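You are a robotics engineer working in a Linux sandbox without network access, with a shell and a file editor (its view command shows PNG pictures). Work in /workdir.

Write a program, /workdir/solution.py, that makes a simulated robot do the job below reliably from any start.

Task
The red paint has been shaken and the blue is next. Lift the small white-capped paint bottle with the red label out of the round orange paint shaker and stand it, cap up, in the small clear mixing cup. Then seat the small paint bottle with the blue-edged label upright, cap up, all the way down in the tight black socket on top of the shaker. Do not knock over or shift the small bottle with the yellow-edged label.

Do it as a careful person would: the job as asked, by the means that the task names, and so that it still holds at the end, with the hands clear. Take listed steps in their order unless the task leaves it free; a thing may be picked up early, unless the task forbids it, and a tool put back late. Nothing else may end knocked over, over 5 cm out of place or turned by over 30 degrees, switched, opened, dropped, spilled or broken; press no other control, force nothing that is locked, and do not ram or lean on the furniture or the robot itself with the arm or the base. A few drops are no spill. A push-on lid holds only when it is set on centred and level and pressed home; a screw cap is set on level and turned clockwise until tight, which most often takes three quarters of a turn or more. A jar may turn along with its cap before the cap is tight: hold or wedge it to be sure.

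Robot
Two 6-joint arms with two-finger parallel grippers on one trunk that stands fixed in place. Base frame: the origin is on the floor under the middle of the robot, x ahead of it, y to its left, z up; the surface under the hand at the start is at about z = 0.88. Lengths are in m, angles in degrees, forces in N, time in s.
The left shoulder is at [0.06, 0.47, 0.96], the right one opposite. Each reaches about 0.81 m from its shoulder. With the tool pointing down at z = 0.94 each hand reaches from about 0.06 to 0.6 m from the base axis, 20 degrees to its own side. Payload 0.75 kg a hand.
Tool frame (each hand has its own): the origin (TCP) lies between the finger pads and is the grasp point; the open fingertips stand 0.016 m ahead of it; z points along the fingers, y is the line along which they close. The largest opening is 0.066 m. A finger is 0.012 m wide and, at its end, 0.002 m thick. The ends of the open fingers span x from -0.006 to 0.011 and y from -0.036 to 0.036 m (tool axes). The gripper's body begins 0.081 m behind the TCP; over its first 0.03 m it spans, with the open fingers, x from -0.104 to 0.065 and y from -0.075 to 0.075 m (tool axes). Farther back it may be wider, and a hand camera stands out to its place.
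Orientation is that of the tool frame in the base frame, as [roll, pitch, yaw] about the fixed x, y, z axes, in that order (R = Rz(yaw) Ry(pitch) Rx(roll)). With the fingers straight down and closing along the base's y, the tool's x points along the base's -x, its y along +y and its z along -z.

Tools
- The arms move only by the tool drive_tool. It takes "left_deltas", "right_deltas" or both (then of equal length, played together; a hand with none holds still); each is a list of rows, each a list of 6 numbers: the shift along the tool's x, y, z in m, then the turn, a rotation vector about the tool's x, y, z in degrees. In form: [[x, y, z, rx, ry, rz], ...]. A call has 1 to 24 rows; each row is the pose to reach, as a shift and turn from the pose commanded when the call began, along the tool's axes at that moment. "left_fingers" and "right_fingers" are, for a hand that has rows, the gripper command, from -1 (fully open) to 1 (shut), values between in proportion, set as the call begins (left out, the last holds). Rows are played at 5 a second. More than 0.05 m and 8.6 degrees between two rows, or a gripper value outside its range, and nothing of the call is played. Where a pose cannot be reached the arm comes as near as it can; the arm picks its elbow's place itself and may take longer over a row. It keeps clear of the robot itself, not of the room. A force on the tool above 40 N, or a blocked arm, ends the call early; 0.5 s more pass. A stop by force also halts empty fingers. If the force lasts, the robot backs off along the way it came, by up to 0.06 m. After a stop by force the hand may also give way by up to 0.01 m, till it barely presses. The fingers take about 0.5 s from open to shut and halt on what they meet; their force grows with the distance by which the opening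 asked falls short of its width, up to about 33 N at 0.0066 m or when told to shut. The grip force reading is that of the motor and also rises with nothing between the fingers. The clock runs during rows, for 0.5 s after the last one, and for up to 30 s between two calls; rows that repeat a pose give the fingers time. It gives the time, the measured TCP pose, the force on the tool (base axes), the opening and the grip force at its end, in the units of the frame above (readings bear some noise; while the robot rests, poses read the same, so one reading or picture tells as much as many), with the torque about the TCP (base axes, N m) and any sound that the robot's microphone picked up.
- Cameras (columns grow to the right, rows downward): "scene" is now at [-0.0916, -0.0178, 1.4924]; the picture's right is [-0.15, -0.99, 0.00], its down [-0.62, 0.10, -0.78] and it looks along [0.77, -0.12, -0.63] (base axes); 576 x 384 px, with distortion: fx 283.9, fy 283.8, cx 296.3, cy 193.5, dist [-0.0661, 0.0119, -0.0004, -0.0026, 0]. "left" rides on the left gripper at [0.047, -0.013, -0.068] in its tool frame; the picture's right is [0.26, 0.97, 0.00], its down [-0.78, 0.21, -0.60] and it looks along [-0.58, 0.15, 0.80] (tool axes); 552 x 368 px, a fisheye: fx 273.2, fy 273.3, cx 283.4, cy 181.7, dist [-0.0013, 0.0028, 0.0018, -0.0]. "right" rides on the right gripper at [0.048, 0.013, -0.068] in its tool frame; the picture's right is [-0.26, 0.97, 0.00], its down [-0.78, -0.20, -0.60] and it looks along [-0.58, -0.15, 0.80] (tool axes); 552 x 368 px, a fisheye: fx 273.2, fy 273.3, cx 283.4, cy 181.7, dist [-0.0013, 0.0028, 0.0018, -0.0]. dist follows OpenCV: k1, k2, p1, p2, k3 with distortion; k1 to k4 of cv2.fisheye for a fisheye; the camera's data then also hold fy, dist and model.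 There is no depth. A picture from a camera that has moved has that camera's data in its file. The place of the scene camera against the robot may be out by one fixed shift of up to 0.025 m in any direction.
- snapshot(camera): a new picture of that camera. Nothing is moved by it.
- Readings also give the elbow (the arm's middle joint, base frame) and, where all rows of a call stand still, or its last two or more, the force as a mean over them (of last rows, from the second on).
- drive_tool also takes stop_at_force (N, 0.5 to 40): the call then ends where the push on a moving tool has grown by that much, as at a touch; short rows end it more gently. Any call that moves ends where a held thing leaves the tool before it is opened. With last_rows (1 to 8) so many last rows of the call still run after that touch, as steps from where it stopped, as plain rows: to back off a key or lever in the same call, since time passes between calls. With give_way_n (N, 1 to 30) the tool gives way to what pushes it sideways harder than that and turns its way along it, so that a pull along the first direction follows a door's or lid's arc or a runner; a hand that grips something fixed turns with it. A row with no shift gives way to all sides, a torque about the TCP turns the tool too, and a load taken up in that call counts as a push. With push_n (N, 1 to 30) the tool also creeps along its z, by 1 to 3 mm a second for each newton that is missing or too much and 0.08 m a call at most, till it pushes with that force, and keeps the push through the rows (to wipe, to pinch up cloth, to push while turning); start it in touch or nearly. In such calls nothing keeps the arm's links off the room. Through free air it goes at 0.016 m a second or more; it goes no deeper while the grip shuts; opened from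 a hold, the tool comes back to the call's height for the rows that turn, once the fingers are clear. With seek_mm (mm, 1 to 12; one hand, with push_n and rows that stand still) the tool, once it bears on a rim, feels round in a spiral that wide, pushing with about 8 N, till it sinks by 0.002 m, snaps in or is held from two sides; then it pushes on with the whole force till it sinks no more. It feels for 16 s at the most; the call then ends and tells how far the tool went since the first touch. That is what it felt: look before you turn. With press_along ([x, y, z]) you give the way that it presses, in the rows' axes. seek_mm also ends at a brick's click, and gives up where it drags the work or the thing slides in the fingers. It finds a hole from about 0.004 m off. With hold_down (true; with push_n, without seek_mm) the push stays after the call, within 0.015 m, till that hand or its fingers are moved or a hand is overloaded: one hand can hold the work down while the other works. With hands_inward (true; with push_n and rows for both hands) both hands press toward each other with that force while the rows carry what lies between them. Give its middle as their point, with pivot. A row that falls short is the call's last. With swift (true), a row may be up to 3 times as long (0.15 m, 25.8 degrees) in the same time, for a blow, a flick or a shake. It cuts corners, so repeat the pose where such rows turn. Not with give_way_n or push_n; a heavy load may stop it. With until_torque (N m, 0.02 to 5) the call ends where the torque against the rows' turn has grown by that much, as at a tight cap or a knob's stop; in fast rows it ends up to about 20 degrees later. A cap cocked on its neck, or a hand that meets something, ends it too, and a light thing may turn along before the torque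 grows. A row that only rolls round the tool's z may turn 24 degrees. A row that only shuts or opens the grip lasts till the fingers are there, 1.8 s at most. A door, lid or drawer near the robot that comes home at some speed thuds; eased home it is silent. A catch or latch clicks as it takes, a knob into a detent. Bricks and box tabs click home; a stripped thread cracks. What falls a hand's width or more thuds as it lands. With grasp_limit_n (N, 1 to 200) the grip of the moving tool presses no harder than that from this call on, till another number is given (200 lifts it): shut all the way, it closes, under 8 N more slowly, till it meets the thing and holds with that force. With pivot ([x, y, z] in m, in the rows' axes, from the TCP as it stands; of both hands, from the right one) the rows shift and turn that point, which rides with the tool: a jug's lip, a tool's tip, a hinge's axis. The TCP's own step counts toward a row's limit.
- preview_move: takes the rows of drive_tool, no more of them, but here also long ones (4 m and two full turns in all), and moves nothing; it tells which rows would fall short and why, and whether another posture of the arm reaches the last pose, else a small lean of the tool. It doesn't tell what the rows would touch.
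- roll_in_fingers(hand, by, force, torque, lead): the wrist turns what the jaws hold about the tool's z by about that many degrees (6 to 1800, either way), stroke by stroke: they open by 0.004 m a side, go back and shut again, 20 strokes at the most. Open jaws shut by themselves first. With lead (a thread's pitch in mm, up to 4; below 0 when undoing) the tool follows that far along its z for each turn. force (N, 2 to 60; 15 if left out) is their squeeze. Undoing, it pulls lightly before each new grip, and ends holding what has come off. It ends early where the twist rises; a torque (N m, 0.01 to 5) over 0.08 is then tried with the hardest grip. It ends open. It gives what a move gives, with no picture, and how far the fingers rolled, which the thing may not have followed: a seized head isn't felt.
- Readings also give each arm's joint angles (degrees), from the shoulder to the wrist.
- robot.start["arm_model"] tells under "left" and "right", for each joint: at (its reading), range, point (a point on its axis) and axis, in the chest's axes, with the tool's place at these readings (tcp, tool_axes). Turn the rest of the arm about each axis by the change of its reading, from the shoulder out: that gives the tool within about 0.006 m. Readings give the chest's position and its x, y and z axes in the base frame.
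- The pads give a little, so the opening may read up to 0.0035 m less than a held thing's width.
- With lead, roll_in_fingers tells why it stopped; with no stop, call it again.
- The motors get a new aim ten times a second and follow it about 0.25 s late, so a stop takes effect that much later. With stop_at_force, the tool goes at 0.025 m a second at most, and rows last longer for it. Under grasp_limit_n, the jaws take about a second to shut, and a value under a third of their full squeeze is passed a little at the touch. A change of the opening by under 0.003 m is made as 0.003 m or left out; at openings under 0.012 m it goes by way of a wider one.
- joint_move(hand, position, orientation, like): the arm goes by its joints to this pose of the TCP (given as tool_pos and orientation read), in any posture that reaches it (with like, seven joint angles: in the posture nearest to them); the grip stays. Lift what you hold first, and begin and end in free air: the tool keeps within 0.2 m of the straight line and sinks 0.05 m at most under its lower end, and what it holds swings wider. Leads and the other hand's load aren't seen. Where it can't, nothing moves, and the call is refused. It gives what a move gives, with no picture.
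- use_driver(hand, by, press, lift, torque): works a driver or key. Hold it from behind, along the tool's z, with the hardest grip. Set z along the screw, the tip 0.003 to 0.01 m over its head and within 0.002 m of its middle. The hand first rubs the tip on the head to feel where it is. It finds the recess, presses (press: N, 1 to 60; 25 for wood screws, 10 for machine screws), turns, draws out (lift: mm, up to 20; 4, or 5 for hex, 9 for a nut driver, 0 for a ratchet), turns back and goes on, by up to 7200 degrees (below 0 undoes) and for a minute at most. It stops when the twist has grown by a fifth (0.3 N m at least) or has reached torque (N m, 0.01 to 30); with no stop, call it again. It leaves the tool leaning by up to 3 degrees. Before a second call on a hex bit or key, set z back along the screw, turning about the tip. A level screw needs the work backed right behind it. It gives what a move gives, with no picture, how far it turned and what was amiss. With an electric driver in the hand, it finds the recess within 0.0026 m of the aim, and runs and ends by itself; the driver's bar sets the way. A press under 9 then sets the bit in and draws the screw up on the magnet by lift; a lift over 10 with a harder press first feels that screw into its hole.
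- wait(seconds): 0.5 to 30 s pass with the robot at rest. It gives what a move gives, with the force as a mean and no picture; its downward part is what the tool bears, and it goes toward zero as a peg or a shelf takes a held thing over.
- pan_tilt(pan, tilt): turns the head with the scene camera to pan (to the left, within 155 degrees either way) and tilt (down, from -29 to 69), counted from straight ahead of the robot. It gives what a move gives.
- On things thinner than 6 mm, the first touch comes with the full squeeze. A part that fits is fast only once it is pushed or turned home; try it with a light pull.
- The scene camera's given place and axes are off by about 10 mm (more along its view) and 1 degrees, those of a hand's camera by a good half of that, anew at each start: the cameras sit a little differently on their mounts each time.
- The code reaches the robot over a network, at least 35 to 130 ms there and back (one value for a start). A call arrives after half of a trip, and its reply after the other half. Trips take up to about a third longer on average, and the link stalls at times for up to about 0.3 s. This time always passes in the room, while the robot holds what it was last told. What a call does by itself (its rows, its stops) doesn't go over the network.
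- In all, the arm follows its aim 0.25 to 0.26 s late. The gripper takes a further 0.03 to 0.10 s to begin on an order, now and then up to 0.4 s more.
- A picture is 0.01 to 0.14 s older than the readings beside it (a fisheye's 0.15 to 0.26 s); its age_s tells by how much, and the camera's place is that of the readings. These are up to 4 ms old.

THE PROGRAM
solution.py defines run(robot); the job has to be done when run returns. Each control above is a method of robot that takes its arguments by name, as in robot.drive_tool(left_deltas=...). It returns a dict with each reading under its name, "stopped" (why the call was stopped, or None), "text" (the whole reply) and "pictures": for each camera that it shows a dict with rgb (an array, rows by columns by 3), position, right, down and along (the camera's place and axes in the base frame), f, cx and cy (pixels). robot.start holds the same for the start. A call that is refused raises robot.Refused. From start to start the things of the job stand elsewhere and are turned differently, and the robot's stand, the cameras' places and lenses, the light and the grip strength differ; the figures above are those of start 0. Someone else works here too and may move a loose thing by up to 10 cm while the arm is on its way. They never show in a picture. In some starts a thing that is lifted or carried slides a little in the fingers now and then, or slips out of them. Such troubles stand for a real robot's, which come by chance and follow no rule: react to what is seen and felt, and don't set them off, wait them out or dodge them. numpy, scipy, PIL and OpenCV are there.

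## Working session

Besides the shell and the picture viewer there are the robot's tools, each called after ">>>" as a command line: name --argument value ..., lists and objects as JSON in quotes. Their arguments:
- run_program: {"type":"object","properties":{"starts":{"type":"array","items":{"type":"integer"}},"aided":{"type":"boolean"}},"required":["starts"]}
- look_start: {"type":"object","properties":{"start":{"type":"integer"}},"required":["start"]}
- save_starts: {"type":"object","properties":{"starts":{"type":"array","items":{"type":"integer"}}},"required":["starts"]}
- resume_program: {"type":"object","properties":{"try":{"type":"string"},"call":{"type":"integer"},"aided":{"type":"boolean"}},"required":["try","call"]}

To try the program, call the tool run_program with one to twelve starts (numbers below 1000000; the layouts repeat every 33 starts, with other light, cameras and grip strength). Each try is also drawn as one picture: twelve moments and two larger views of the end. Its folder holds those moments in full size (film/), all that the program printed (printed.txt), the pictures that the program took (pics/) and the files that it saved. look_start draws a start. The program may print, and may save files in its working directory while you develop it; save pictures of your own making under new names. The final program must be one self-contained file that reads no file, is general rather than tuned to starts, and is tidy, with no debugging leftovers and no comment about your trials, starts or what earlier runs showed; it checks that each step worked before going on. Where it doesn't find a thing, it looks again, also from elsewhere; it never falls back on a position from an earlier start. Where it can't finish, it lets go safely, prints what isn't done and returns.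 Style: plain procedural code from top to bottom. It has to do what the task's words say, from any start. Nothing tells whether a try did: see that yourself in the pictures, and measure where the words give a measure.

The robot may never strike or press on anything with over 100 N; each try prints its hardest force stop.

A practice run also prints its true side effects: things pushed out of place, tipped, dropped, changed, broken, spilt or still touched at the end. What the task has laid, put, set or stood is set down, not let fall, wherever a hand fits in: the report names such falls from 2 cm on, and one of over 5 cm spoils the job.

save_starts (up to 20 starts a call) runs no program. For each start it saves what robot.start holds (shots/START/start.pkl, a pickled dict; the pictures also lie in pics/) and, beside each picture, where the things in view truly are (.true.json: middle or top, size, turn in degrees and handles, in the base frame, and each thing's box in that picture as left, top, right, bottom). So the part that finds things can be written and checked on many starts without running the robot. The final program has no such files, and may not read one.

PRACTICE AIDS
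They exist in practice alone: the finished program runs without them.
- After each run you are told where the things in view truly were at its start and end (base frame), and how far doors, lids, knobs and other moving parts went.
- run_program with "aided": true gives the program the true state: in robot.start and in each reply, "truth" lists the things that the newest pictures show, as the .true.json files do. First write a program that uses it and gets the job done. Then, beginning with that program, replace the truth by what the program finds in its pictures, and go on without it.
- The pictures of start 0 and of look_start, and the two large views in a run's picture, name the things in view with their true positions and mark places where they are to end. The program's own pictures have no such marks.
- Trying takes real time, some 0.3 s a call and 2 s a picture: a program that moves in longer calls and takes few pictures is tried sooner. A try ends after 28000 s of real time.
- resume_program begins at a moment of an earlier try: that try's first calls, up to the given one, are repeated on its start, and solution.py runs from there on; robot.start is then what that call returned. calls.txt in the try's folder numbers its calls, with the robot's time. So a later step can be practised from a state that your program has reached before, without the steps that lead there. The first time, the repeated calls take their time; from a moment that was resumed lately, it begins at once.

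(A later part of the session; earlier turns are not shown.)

```bash
cd /workdir && sed -n 1,520p solution.py
```

```text
"""Moves the red paint bottle from the shaker to the mixing cup, then seats the blue one.

Everything on the bench is round, so each thing is found by fitting its outline in the
pictures.  The same fits calibrate the arm and its camera while the job goes on.
Lengths are in m and angles in radians, unless a name or a comment says otherwise.
"""
from types import SimpleNamespace

import cv2
import numpy as np
from scipy.spatial.transform import Rotation

UP = np.array([0.0, 0.0, 1.0])
BENCH = 0.88
SEAT = BENCH + 0.071        # floor of the shaker's socket
CUP_FLOOR = BENCH + 0.004
BED = BENCH + 0.0127        # axis of a lying bottle


def round_shape(profile, rings, body):
    """A body of revolution, given in mm from the foot up.

    profile: (height, radius, colour within the outline at this corner, and on the side above it);
    None leaves that piece of the outline out.  rings: (height, radius, colour above the ring) of
    circles that show as edges.  body: a colour, and heights at which the side has it.
    """
    return SimpleNamespace(profile=np.array([row[:2] for row in profile]) / 1000,
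                           corners=[row[2] for row in profile], sides=[row[3] for row in profile],
                           rings=[(z / 1000, r / 1000, colour) for z, r, colour in rings],
                           colour=body[0], heights=np.array(body[1]) / 1000)


BOTTLE = round_shape([(0, 13, 'not pale', 'any'), (31.5, 13.15, None, 'any'), (45.6, 13.3, 'any', 'any'),
                      (52.4, 8.9, None, 'any'), (78, 8.5, None, None)],
                     [(31.5, 13.15, 'pale'), (78, 8.5, 'any')], ('pale or blue', (36, 42, 48, 58, 66, 74)))
SHAKER = round_shape([(0, 56.6, 'dark', None), (4, 56.6, None, 'orange'), (46, 46.6, 'orange', 'orange'),
                      (53, 44.8, 'orange', 'orange'), (58.2, 40, 'orange', 'orange'), (60.9, 32, 'orange', None),
                      (62, 8, None, None), (66.5, 8, None, None), (66.6, 15.8, 'dark', 'dark'),
                      (77.3, 19.7, 'dark', 'dark'), (78.9, 17.6, 'dark', None)], [], ('orange', (15, 30, 45, 55)))
CUP = round_shape([(0, 20.2, 'any', 'any'), (50, 26.2, None, None)], [(50, 26.2, 'any')],
                  ('pale', (8, 18, 28, 38, 46)))
CAN = round_shape([(0, 33.3, 'any', 'any'), (153, 33.3, None, 'any'), (178, 15.5, None, None), (197, 7, None, None)],
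                  [(135.5, 33.3, 'pale')], ('not wood', (20, 60, 100, 140, 160)))

# Edges of a finger near its tip, in the tool frame, with y counted outward from the pad.
FINGER_EDGES = np.array([[(14.7, 17.9, -20), (7.4, 2.2, 16)], [(4, 0, 15.9), (-1.2, 0, 15.9)],
                         [(-2.9, 0.1, 14), (-16.7, 4, -24)]]) / 1000


class Trouble(Exception):
    """A step did not work out."""


# ---------------------------------------------------------------- geometry

def turn(vector):
    return cv2.Rodrigues(np.asarray(vector, float))[0]


def turn_vector(matrix):
    return Rotation.from_matrix(matrix).as_rotvec()


def unit(v):
    return v / (np.linalg.norm(v, axis=-1, keepdims=True) + 1e-12)


def nearest_rotation(matrix):
    u, _, v = np.linalg.svd(np.asarray(matrix, float))
    return u @ v


def frame_on(axis):
    """A rotation whose third column is the axis."""
    helper = np.eye(3)[0] if abs(axis[0]) < 0.9 else np.eye(3)[1]
    second = unit(np.cross(axis, helper))
    return np.column_stack([np.cross(second, axis), second, axis])


def angle_between(a, b):
    return np.arccos(np.clip(np.dot(unit(a), unit(b)), -1, 1))


def is_lying(axis):
    return axis[2] < 0.5


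def flat_distance(a, b):
    return float(np.hypot(a[0] - b[0], a[1] - b[1]))


# ---------------------------------------------------------------- pictures

def make_view(picture):
    """A picture with its camera and the images that the searches need."""
    rgb = cv2.GaussianBlur(picture['rgb'].astype(np.float32) / 255, (0, 0), 0.7)
    mix = np.array([[33, 33, 33], [90, -90, 0], [45, 45, -90]], np.float32)
    view = SimpleNamespace(
        p=np.array(picture['position'], float), lens=picture, opponent=rgb @ mix.T,
        R=nearest_rotation(np.column_stack([picture['right'], picture['down'], picture['along']])),
        masked=np.zeros(rgb.shape[:2], np.uint8))
    smooth = cv2.GaussianBlur(view.opponent, (0, 0), 0.8)
    view.slopes = [cv2.Sobel(smooth, cv2.CV_32F, *order) / 8 for order in ((1, 0), (0, 1))]
    view.colours = colour_classes(rgb)
    return view


def colour_classes(rgb):
    """How pale, orange, red, blue and yellow each pixel is, judged against the bench's wood."""
    total = rgb.sum(2) + 0.05
    warm, green = (rgb[..., 0] - rgb[..., 2]) / total, rgb[..., 1] / total
    wood = (warm > 0.11) & (warm < 0.3) & (green > 0.305) & (total > 0.8) & (rgb[..., 0] < 0.97)
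    if wood.sum() > 2000:
        tint = np.median(rgb[wood], axis=0)
        rgb = rgb * (np.array([0.71, 0.58, 0.39], np.float32) / tint) * (tint.sum() / 1.68)
        total = rgb.sum(2) + 0.05
        warm, green = (rgb[..., 0] - rgb[..., 2]) / total, rgb[..., 1] / total

    def ramp(value, zero, one):
        return np.clip((value - zero) / (one - zero), 0, 1).astype(np.float32)

    pale = ramp(warm, 0.15, 0.10) * ramp(warm, -0.12, -0.06) * ramp(total, 0.6, 0.9)
    return {'pale': pale, 'not pale': 1 - pale, 'pale or blue': np.maximum(pale, ramp(warm, -0.2, -0.3)),
            'dark': ramp(total / np.median(total), 0.62, 0.42),
            'orange': ramp(warm, 0.24, 0.32) * ramp(green, 0.31, 0.29) * ramp(green, 0.17, 0.21),
            'red': ramp(warm, 0.24, 0.34) * ramp(green, 0.23, 0.19),
            'blue': ramp(warm, -0.03, -0.13),
            'yellow': ramp(warm, 0.21, 0.29) * ramp(green, 0.32, 0.345),
            'not wood': 1 - ramp(abs(warm - 0.185), 0.09, 0.06) * ramp(green, 0.29, 0.31)}


def project(view, points):
    q = (points - view.p) @ view.R
    lens, k = view.lens, view.lens['dist']
    if lens['model'] == 'fisheye':
        r = np.hypot(q[..., 0], q[..., 1]) + 1e-12
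        t = np.arctan2(r, q[..., 2])
        t2 = t * t
        scale = t * (1 + t2 * (k[0] + t2 * (k[1] + t2 * (k[2] + t2 * k[3])))) / r
        x, y = q[..., 0] * scale, q[..., 1] * scale
    else:
        depth = np.maximum(q[..., 2], 1e-3)
        a, b = q[..., 0] / depth, q[..., 1] / depth
        r2 = np.minimum(a * a + b * b, 3)
        scale = 1 + r2 * (k[0] + r2 * (k[1] + r2 * k[4]))
        x = a * scale + 2 * k[2] * a * b + k[3] * (r2 + 2 * a * a)
        y = b * scale + k[2] * (r2 + 2 * b * b) + 2 * k[3] * a * b
    return np.stack([lens['f'] * x + lens['cx'], lens['fy'] * y + lens['cy']], -1)


def sample(image, pixels, how=cv2.INTER_LINEAR):
    """The image's values at an array of (column, row) places of any shape."""
    flat = pixels.reshape(-1, 2).astype(np.float32)
    grid = np.resize(flat, (len(flat) // 1024 + 1, 1024, 2))
    values = cv2.remap(image, grid, None, how, borderMode=cv2.BORDER_REPLICATE)
    return values.reshape((-1,) + image.shape[2:])[:len(flat)].reshape(pixels.shape[:-1] + image.shape[2:])


def in_sight(view, pixels):
    height, width = view.masked.shape
    inside = (pixels > 3).all(-1) & (pixels < [width - 4, height - 4]).all(-1)
    return inside & (sample(view.masked, pixels, cv2.INTER_NEAREST) == 0)


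def image_normals(view, points, tangents):
    pixels = project(view, points)
    along = unit(project(view, points + 1e-4 * tangents) - pixels)
    return pixels, np.stack([-along[..., 1], along[..., 0]], -1)


def nearest_edges(view, pixels, normals, reach, inner=()):
    """Looks along each normal for an edge, best one with the named colour behind it.

    Gives where the edges are and how much each counts.
    """
    steps = np.arange(-reach - 1, reach + 1.01, 0.5)
    line = pixels[:, None] + normals[:, None] * steps[:, None]
    along = normals[:, None, ::-1] * [1, -1]
    colours = sum(sample(view.opponent, line + k * along, cv2.INTER_CUBIC) for k in (-1.5, 0, 1.5)) / 3
    slope = np.linalg.norm(colours[:, 2:] - colours[:, :-2], axis=2)
    before, middle, after = slope[:, :-2], slope[:, 1:-1], slope[:, 2:]
    steps, fitting = steps[2:-2], np.ones(middle.shape)
    for name in set(inner) - {'any'}:
        rows = inner == name
        fitting[rows] = 0.15 + 0.85 * sample(view.colours[name], line[rows, 2:-2] - 2 * normals[rows, None])
    merit = np.minimum(middle, 6 + 0.1 * middle) * np.exp(-(steps / reach) ** 2) * fitting
    merit *= (middle >= before) & (middle > after)
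    best = np.arange(len(pixels)), merit.argmax(1)
    bend = np.minimum(before[best] - 2 * middle[best] + after[best], -1e-6)
    found = merit[best] > 0.7
    shift = found * (steps[best[1]] + 0.25 * (before[best] - after[best]) / bend)
    return pixels + normals * shift[:, None], found * np.minimum(middle[best] / 5, 1) * np.minimum(2 * fitting[best], 1)


# ---------------------------------------------------------------- round things in a picture

def covered(points, eye, solids):
    """Which points are hidden from the eye by solids, each given as (shape, foot, axis)."""
    path = points[:, None] + unit(eye - points)[:, None] * np.geomspace(0.002, 0.25, 48)[:, None]
    hidden = np.zeros(len(points), bool)
    for shape, foot, axis in solids:
        height = (path - foot) @ axis
        radius = np.linalg.norm(path - foot - height[..., None] * axis, axis=2)
        hidden |= (radius < np.interp(height, *shape.profile.T, left=0, right=0) - 0.0003).any(1)
    return hidden


def outline(view, shape, foot, axis, spacing):
    """The edges of a shape that the camera sees, so many pixels apart.

    Gives their points, tangents (whose image normals point outward) and inner colours.
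    """
    frame = frame_on(axis)
    eye = (view.p - foot) @ frame
    away, bearing = np.hypot(eye[0], eye[1]), np.arctan2(eye[1], eye[0])
    step = spacing * np.linalg.norm(eye - [0, 0, 0.04]) / view.lens['f']
    rise = np.diff(shape.profile, axis=0)
    faces = np.vstack([(-1, 0), unit(rise[:, ::-1] * [-1, 1]), (1, 0)])      # normals as (up, out)
    pieces = []

    def spatial(up, out, a):
        return np.column_stack([out * np.cos(a), out * np.sin(a), up + 0 * a])

    def add_circle(z, r, colour, outward, faces=None):
        a = np.linspace(0, 2 * np.pi, max(8, int(5 * r / step)), endpoint=False)
        if faces is not None:
            facing = faces[:, :1] * (eye[2] - z) + faces[:, 1:] * (away * np.cos(a) - r)
            a = a[facing[0] * facing[1] < 0]
        a = a + bearing
        pieces.append((spatial(z, r, a), spatial(0, 1, a + np.pi / 2), spatial(*outward, a), [colour] * len(a)))

    for i, (z, r) in enumerate(shape.profile):
        if shape.corners[i]:
            add_circle(z, r, shape.corners[i], faces[i] + faces[i + 1], faces[i:i + 2])
        if shape.sides[i]:
            grazing = (r + rise[i, 1] / rise[i, 0] * (eye[2] - z)) / (away + 1e-9)
            for a in bearing + np.array([-1, 1]) * np.arccos(grazing) if abs(grazing) < 1 else ():
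                line = spatial(*rise[i], a)[0]
                count = int(np.linalg.norm(np.cross(line, unit(eye - spatial(z, r, a)[0]))) / step + 0.5)
                t, a = (np.arange(count) + 0.5) / max(count, 1), np.full(count, a)
                pieces.append((spatial(z, r, a) + t[:, None] * line, unit(spatial(*rise[i], a)),
                               spatial(*faces[i + 1], a), [shape.sides[i]] * count))
    for z, r, colour in shape.rings:
        add_circle(z, r, colour, (-1, 0))
    points, tangents, outward, colours = (np.concatenate(part) for part in zip(*pieces))
    tangents *= np.where((np.cross(points - eye, tangents) * outward).sum(1) < 0, -1, 1)[:, None]
    points, tangents = points @ frame.T + foot, tangents @ frame.T
    facing = ~covered(points, view.p, [(shape, foot, axis)])
    return points[facing], tangents[facing], colours[facing]


def surface(view, shape, foot, axis, heights, bearings=(-0.8, -0.3, 0.3, 0.8)):
    """Points on the side of a shape that faces the camera."""
    toward = unit(np.cross(axis, np.cross(view.p - foot, axis)))
    across = np.cross(axis, toward)
    return np.array([foot + z * axis + np.interp(z, *shape.profile.T) * (np.cos(a) * toward + np.sin(a) * across)
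                     for z in heights for a in bearings])


def match_scores(view, shape, foot, axis, shifts, solids):
    """How well the picture shows the shape at each shift from a pose; 1 is a perfect match."""
    scores = np.zeros(len(shifts))
    marks = surface(view, shape, foot, axis, shape.heights)
    marks = marks[~covered(marks, view.p, solids)]
    if not len(marks):
        return scores
    pixels = project(view, marks + shifts[:, None])
    seen = in_sight(view, pixels)
    colour = (sample(view.colours[shape.colour], pixels) * seen).sum(1) / np.maximum(seen.sum(1), 8)
    likely = colour > 0.35
    if not likely.any():
        return scores
    points, tangents, _ = outline(view, shape, foot, axis, 3)
    keep = np.linspace(0, len(points) - 1, min(len(points), 70)).astype(int)
    least = 0.6 * len(keep)
    keep = keep[~covered(points[keep], view.p, solids)]
    if len(keep) < 10:
        return scores
    normals = image_normals(view, points[keep], tangents[keep])[1]
    pixels = project(view, points[keep] + shifts[likely, None])
    seen = in_sight(view, pixels)
    dx, dy = (sample(slope, pixels) for slope in view.slopes)
    across = np.linalg.norm(dx * normals[:, :1] + dy * normals[:, 1:], axis=2)
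    along = np.linalg.norm(dy * normals[:, :1] - dx * normals[:, 1:], axis=2)
    edge = np.maximum(across - along, 0) / (across + along + 1.0)
    scores[likely] = 1.5 * colour[likely] * (edge * seen).sum(1) / np.maximum(seen.sum(1), least)
    return scores


def search(view, shape, centre, radius, axes=(UP,), solids=(), count=3):
    """The likeliest poses of a shape whose foot is level with centre and within radius of it.

    Gives (score, foot, axis), best first.
    """
    distance = np.linalg.norm(view.p - centre)
    tile = min(2 * radius, 0.25 * distance)
    ticks = np.linspace(-tile / 2, tile / 2, int(tile * view.lens['f'] / distance / 1.7) + 2)
    shifts = np.stack(np.meshgrid(ticks, ticks, [0.0]), -1).reshape(-1, 3)
    tiles = int(np.ceil(2 * radius / tile - 1e-6))
    offsets = (np.arange(tiles) - (tiles - 1) / 2) * tile
    found, best, apart = [], [], 1.5 * shape.profile[:, 1].max()
    for middle in centre + np.stack(np.meshgrid(offsets, offsets, [0.0]), -1).reshape(-1, 3):
        if flat_distance(middle, centre) < radius + tile / 2:
            for axis in axes:
                scores = match_scores(view, shape, middle, axis, shifts, solids)
                scores *= np.linalg.norm(middle + shifts - centre, axis=1) < 1.1 * radius
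                found += [(scores[i], middle + shifts[i], axis) for i in np.argsort(-scores)[:40] if scores[i] > 0.25]
    for score, foot, axis in sorted(found, key=lambda candidate: -candidate[0]):
        if len(best) < count and all(flat_distance(foot + 0.035 * axis, f + 0.035 * a) > apart for _, f, a in best):
            best.append((score, foot, axis))
    return best


def is_mixed(view, foot, axis):
    """Whether a bottle is blue above its label: pressing the socket right down runs the shaker."""
    return sample(view.colours['blue'], project(view, surface(view, BOTTLE, foot, axis, (0.039, 0.045)))).mean() > 0.6


def fit(view, shape, foot, axis, solids=(), spread=(0.015, 0.08), reaches=(5, 4, 3, 2, 2)):
    """Refines a pose on the picture's edges; spread tells how far it may shift and tilt.

    Gives the foot, the axis, their covariance (shift, then tilt) and the share of the
    visible outline that lies on an edge; or None if too little of the shape is in sight.
    """
    frame, start, x = frame_on(axis), foot + 0.04 * axis, np.zeros(5)
    prior = np.diag(1 / np.repeat(spread, [3, 2]) ** 2)
    mixed = shape is BOTTLE and is_mixed(view, foot, axis)

    def pose(x):
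        rotation = turn(frame[:, :2] @ x[3:]) @ frame
        return start + x[:3] - 0.04 * rotation[:, 2], rotation

    def misses(x):
        foot, rotation = pose(x)
        return ((project(view, local @ rotation.T + foot) - edges) * normals).sum(1)

    for reach in reaches:
        foot, rotation = pose(x)
        points, tangents, colours = outline(view, shape, foot, rotation[:, 2], 2.5)
        pixels, normals = image_normals(view, points, tangents)
        seen = in_sight(view, pixels) & ~covered(points, view.p, solids) & ~(mixed & (colours == 'pale'))
        if seen.sum() < max(16, 0.12 * len(seen)):
            return None
        local, normals = (points[seen] - foot) @ rotation, normals[seen]
        edges, strength = nearest_edges(view, pixels[seen], normals, reach, colours[seen])
        for _ in range(3):
            miss = misses(x)
            jacobian = np.column_stack([(misses(x + 1e-5 * e) - miss) / 1e-5 for e in np.eye(5)])
            weight = strength / (1 + (3 * miss / reach) ** 2) ** 2
            information = jacobian.T @ (jacobian * weight[:, None])
            x = x - np.linalg.solve(information + prior, jacobian.T @ (weight * miss) + prior @ x)
    foot, rotation = pose(x)
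    return SimpleNamespace(foot=foot, axis=rotation[:, 2], seen=seen.mean(),
                           covariance=np.linalg.inv(information + 0.01 * prior),
                           quality=np.mean((abs(misses(x)) < 0.8) & (strength > 0.3)))


def label_colour(view, foot, axis, solids=()):
    """'red', 'blue' or 'yellow' by the label's coloured edges, or None if they don't show."""
    bands = [surface(view, BOTTLE, foot, axis, heights, np.linspace(-0.9, 0.9, 9))
             for heights in ((0.001, 0.002, 0.003), (0.0285, 0.0297, 0.031))]
    shares = dict(red=0.0, blue=0.0, yellow=0.0)
    for points in bands:
        pixels = project(view, points)
        seen = (in_sight(view, pixels) & ~covered(points, view.p, solids)).reshape(3, -1)
        for name in shares:
            shares[name] += (sample(view.colours[name], pixels).reshape(3, -1) * seen).max(0).mean()
    first, second = sorted(shares, key=shares.get, reverse=True)[:2]
    return first if shares[first] > 0.15 + 2 * shares[second] else None


# ---------------------------------------------------------------- the arms

JOINTS = [0, 1, 3, 4, 5, 6]                             # the third reading is no joint
SAG = np.radians([0.0, 1.35, 0.42, 0.0, 0.13, 0.0])     # how far each joint rests beyond its aim
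FRICTION = np.radians([0.15, 1.1, 0.37, 0.2, 0.25, 0.2])        # and how far it trails when it turns
UPPER_ARM, FOREARM, HAND = 0.3059, 0.3, 0.2
CROOK = np.radians(11.31)                               # the upper arm's lean at a reading of zero
OPEN = 0.066


def make_arm(start, hand, first):
    """An arm's model and state; its calibration takes the estimate's entries from first on."""
    model, chest = start['arm_model'][hand], np.array(start['chest position'])
    arm = SimpleNamespace(
        hand=hand, zero=np.radians(model['at'])[JOINTS], limits=np.radians(model['range'])[JOINTS].T,
        axes=unit(np.array(model['axis'], float)[JOINTS]), points=np.array(model['point'])[JOINTS] + chest,
        tcp=np.array(model['tcp']) + chest, tool=nearest_rotation(np.transpose(model['tool_axes'])),
        offsets=slice(first, first + 6), camera_turn=slice(first + 6, first + 9),
        lag=SAG + [FRICTION, -FRICTION], mount=None, mount_quality=-1.0, held=None, looks=0)
    arm.shoulder = arm.points[1]
    take_readings(arm, start)
    arm.aim, arm.last_look = read_pose(start, hand), arm.q
    return arm


def forward(arm, q):
    """The tool's position and rotation at these joint angles, and the Jacobian."""
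    rotation, shift, axes, points = np.eye(3), np.zeros(3), [], []
    for axis, point, angle in zip(arm.axes, arm.points, q - arm.zero):
        axes.append(rotation @ axis)
        points.append(rotation @ point + shift)
        rotation = rotation @ turn(axis * angle)
        shift = points[-1] - rotation @ point
    tcp, axes = rotation @ arm.tcp + shift, np.array(axes)
    return tcp, rotation @ arm.tool, np.vstack([np.cross(axes, tcp - np.array(points)).T, axes.T])


def inverse(arm, p, R, q):
    """The joint angles near q that come closest to a pose, and whether they reach it."""
    scale = np.array([1, 1, 1, 0.2, 0.2, 0.2])
    for _ in range(25):
        tcp, tool, jacobian = forward(arm, q)
        miss, jacobian = np.r_[p - tcp, turn_vector(R @ tool.T)] * scale, jacobian * scale[:, None]
        if miss @ miss < 1e-10:
            break
        step = np.linalg.solve(jacobian.T @ jacobian + (1e-7 + 0.05 * miss @ miss) * np.eye(6), jacobian.T @ miss)
        q = np.clip(q + step * min(1, 0.4 / abs(step).max()), *arm.limits)
    return q, miss @ miss < 1e-7


def posture(arm, p, R):
    """The joint angles that reach a pose with the elbow up and the wrist well bent, or None."""
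    wrist = p - HAND * R[:, 2] - arm.shoulder
    span = np.linalg.norm(wrist)
    if span > UPPER_ARM + FOREARM - 0.011 or np.hypot(wrist[0], wrist[1]) < 0.12:
        return None
    yaw, lean = np.arctan2(wrist[1], wrist[0]), np.arccos(wrist[2] / span)
    upper = lean - np.arccos((UPPER_ARM ** 2 + span ** 2 - FOREARM ** 2) / (2 * UPPER_ARM * span)) - CROOK
    fore = lean + np.arccos((FOREARM ** 2 + span ** 2 - UPPER_ARM ** 2) / (2 * FOREARM * span))
    local = (turn(yaw * UP) @ turn([0, fore, 0])).T @ R
    q = np.array([yaw, upper, fore - upper, np.arctan2(local[1, 2], local[0, 2]),
                  np.arccos(np.clip(local[2, 2], -1, 1)), np.arctan2(local[2, 1], -local[2, 0])])
    q[[0, 3, 5]] *= np.sign(arm.axes[0, 2])             # the left arm mirrors the right
    within = (q > arm.limits[0] + 0.1).all() and (q < arm.limits[1] - 0.1).all()
    return q if within and q[4] > 0.2 and abs(q[3]) < 2.2 else None


def strain(arm, p, R):
    """A cost that passes 1 where the elbow or the wrist gets too straight for fine moves; infinite out of reach."""
    q = posture(arm, p, R)
    if q is None:
        return np.inf
    return max(0.0, (0.82 - (q[2] - CROOK)) / 0.15) ** 2 + max(0.0, (0.6 - q[4]) / 0.15) ** 2


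def read_pose(reply, hand):
    rotation = Rotation.from_euler('xyz', reply[hand + '_orientation'], degrees=True)
    return np.array(reply[hand + '_tool_pos'], float), rotation.as_matrix()


def take_readings(arm, reply):
    rough = np.radians(reply[arm.hand + '_joint angles'])[JOINTS]
    arm.q = inverse(arm, *read_pose(reply, arm.hand), rough)[0]
    arm.gap = reply[arm.hand + '_finger_gap']


def true_joints(w, arm):
    return arm.q + w.x[arm.offsets]


def tool_pose(w, arm):
    """Where the tool truly is, by the readings and the calibration."""
    return forward(arm, true_joints(w, arm))[:2]


def tool_rotation(heading, pitch):
    """The tool pointing along a heading, pitched down, with its fingers closing level."""
    z = np.array([np.cos(heading) * np.cos(pitch), np.sin(heading) * np.cos(pitch), -np.sin(pitch)])
    y = np.array([-np.sin(heading), np.cos(heading), 0.0])
    return np.column_stack([np.cross(y, z), y, z])


def heading_to(arm, point):
    return np.arctan2(point[1] - arm.shoulder[1], point[0] - arm.shoulder[0])


def between(a, b, step, turn_step=0.1):
    """Evenly spaced poses that lead from pose a to pose b."""
    shift, twist = b[0] - a[0], turn_vector(b[1] @ a[1].T)
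    count = int(max(np.linalg.norm(shift) / step, np.linalg.norm(twist) / turn_step)) + 1
    return [(a[0] + shift * k / count, turn(twist * k / count) @ a[1]) for k in range(1, count + 1)]


def command_present_pose(w, arm, reply):
    """Makes the pose of a reply the commanded one, from which the next rows count."""
    arm.aim = read_pose(reply, arm.hand)
    try:
        take_readings(arm, w.robot.joint_move(
            hand=arm.hand, position=reply[arm.hand + '_tool_pos'],
            orientation=reply[arm.hand + '_orientation'], like=reply[arm.hand + '_joint angles']))
    except w.robot.Refused:
        pass


def send(w, arm, aims, **options):
    """Plays a list of commanded poses; gives why it was stopped, or None."""
    origin, axes = arm.aim
    rows = [np.r_[(p - origin) @ axes, np.degrees(turn_vector(axes.T @ R))].tolist() for p, R in aims]
    reply = w.robot.drive_tool(**{arm.hand + '_deltas': rows}, **options)
    take_readings(arm, reply)
    arm.aim = aims[-1]
    if reply['stopped']:
        command_present_pose(w, arm, reply)
    return reply['stopped']


def follow(w, arm, poses, touching=False, coming_from=None):
    """Leads the tool through true poses, aiming each joint ahead by what its friction takes.

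    The joints count as coming from where they are, or from a given pose.  Gives why it was stopped, or None.
    """
    def readings_at(p, R, near):
        return inverse(arm, p, R, near + w.x[arm.offsets])[0] - w.x[arm.offsets]

    begin = q = readings_at(*coming_from, arm.q) if coming_from else arm.q
    middle, half = arm.lag.mean(0), (arm.lag[0] - arm.lag[1]) / 2
    aims, sense = [arm.aim], np.zeros(6)
    for p, R in poses:
        goal = readings_at(p, R, q)
```

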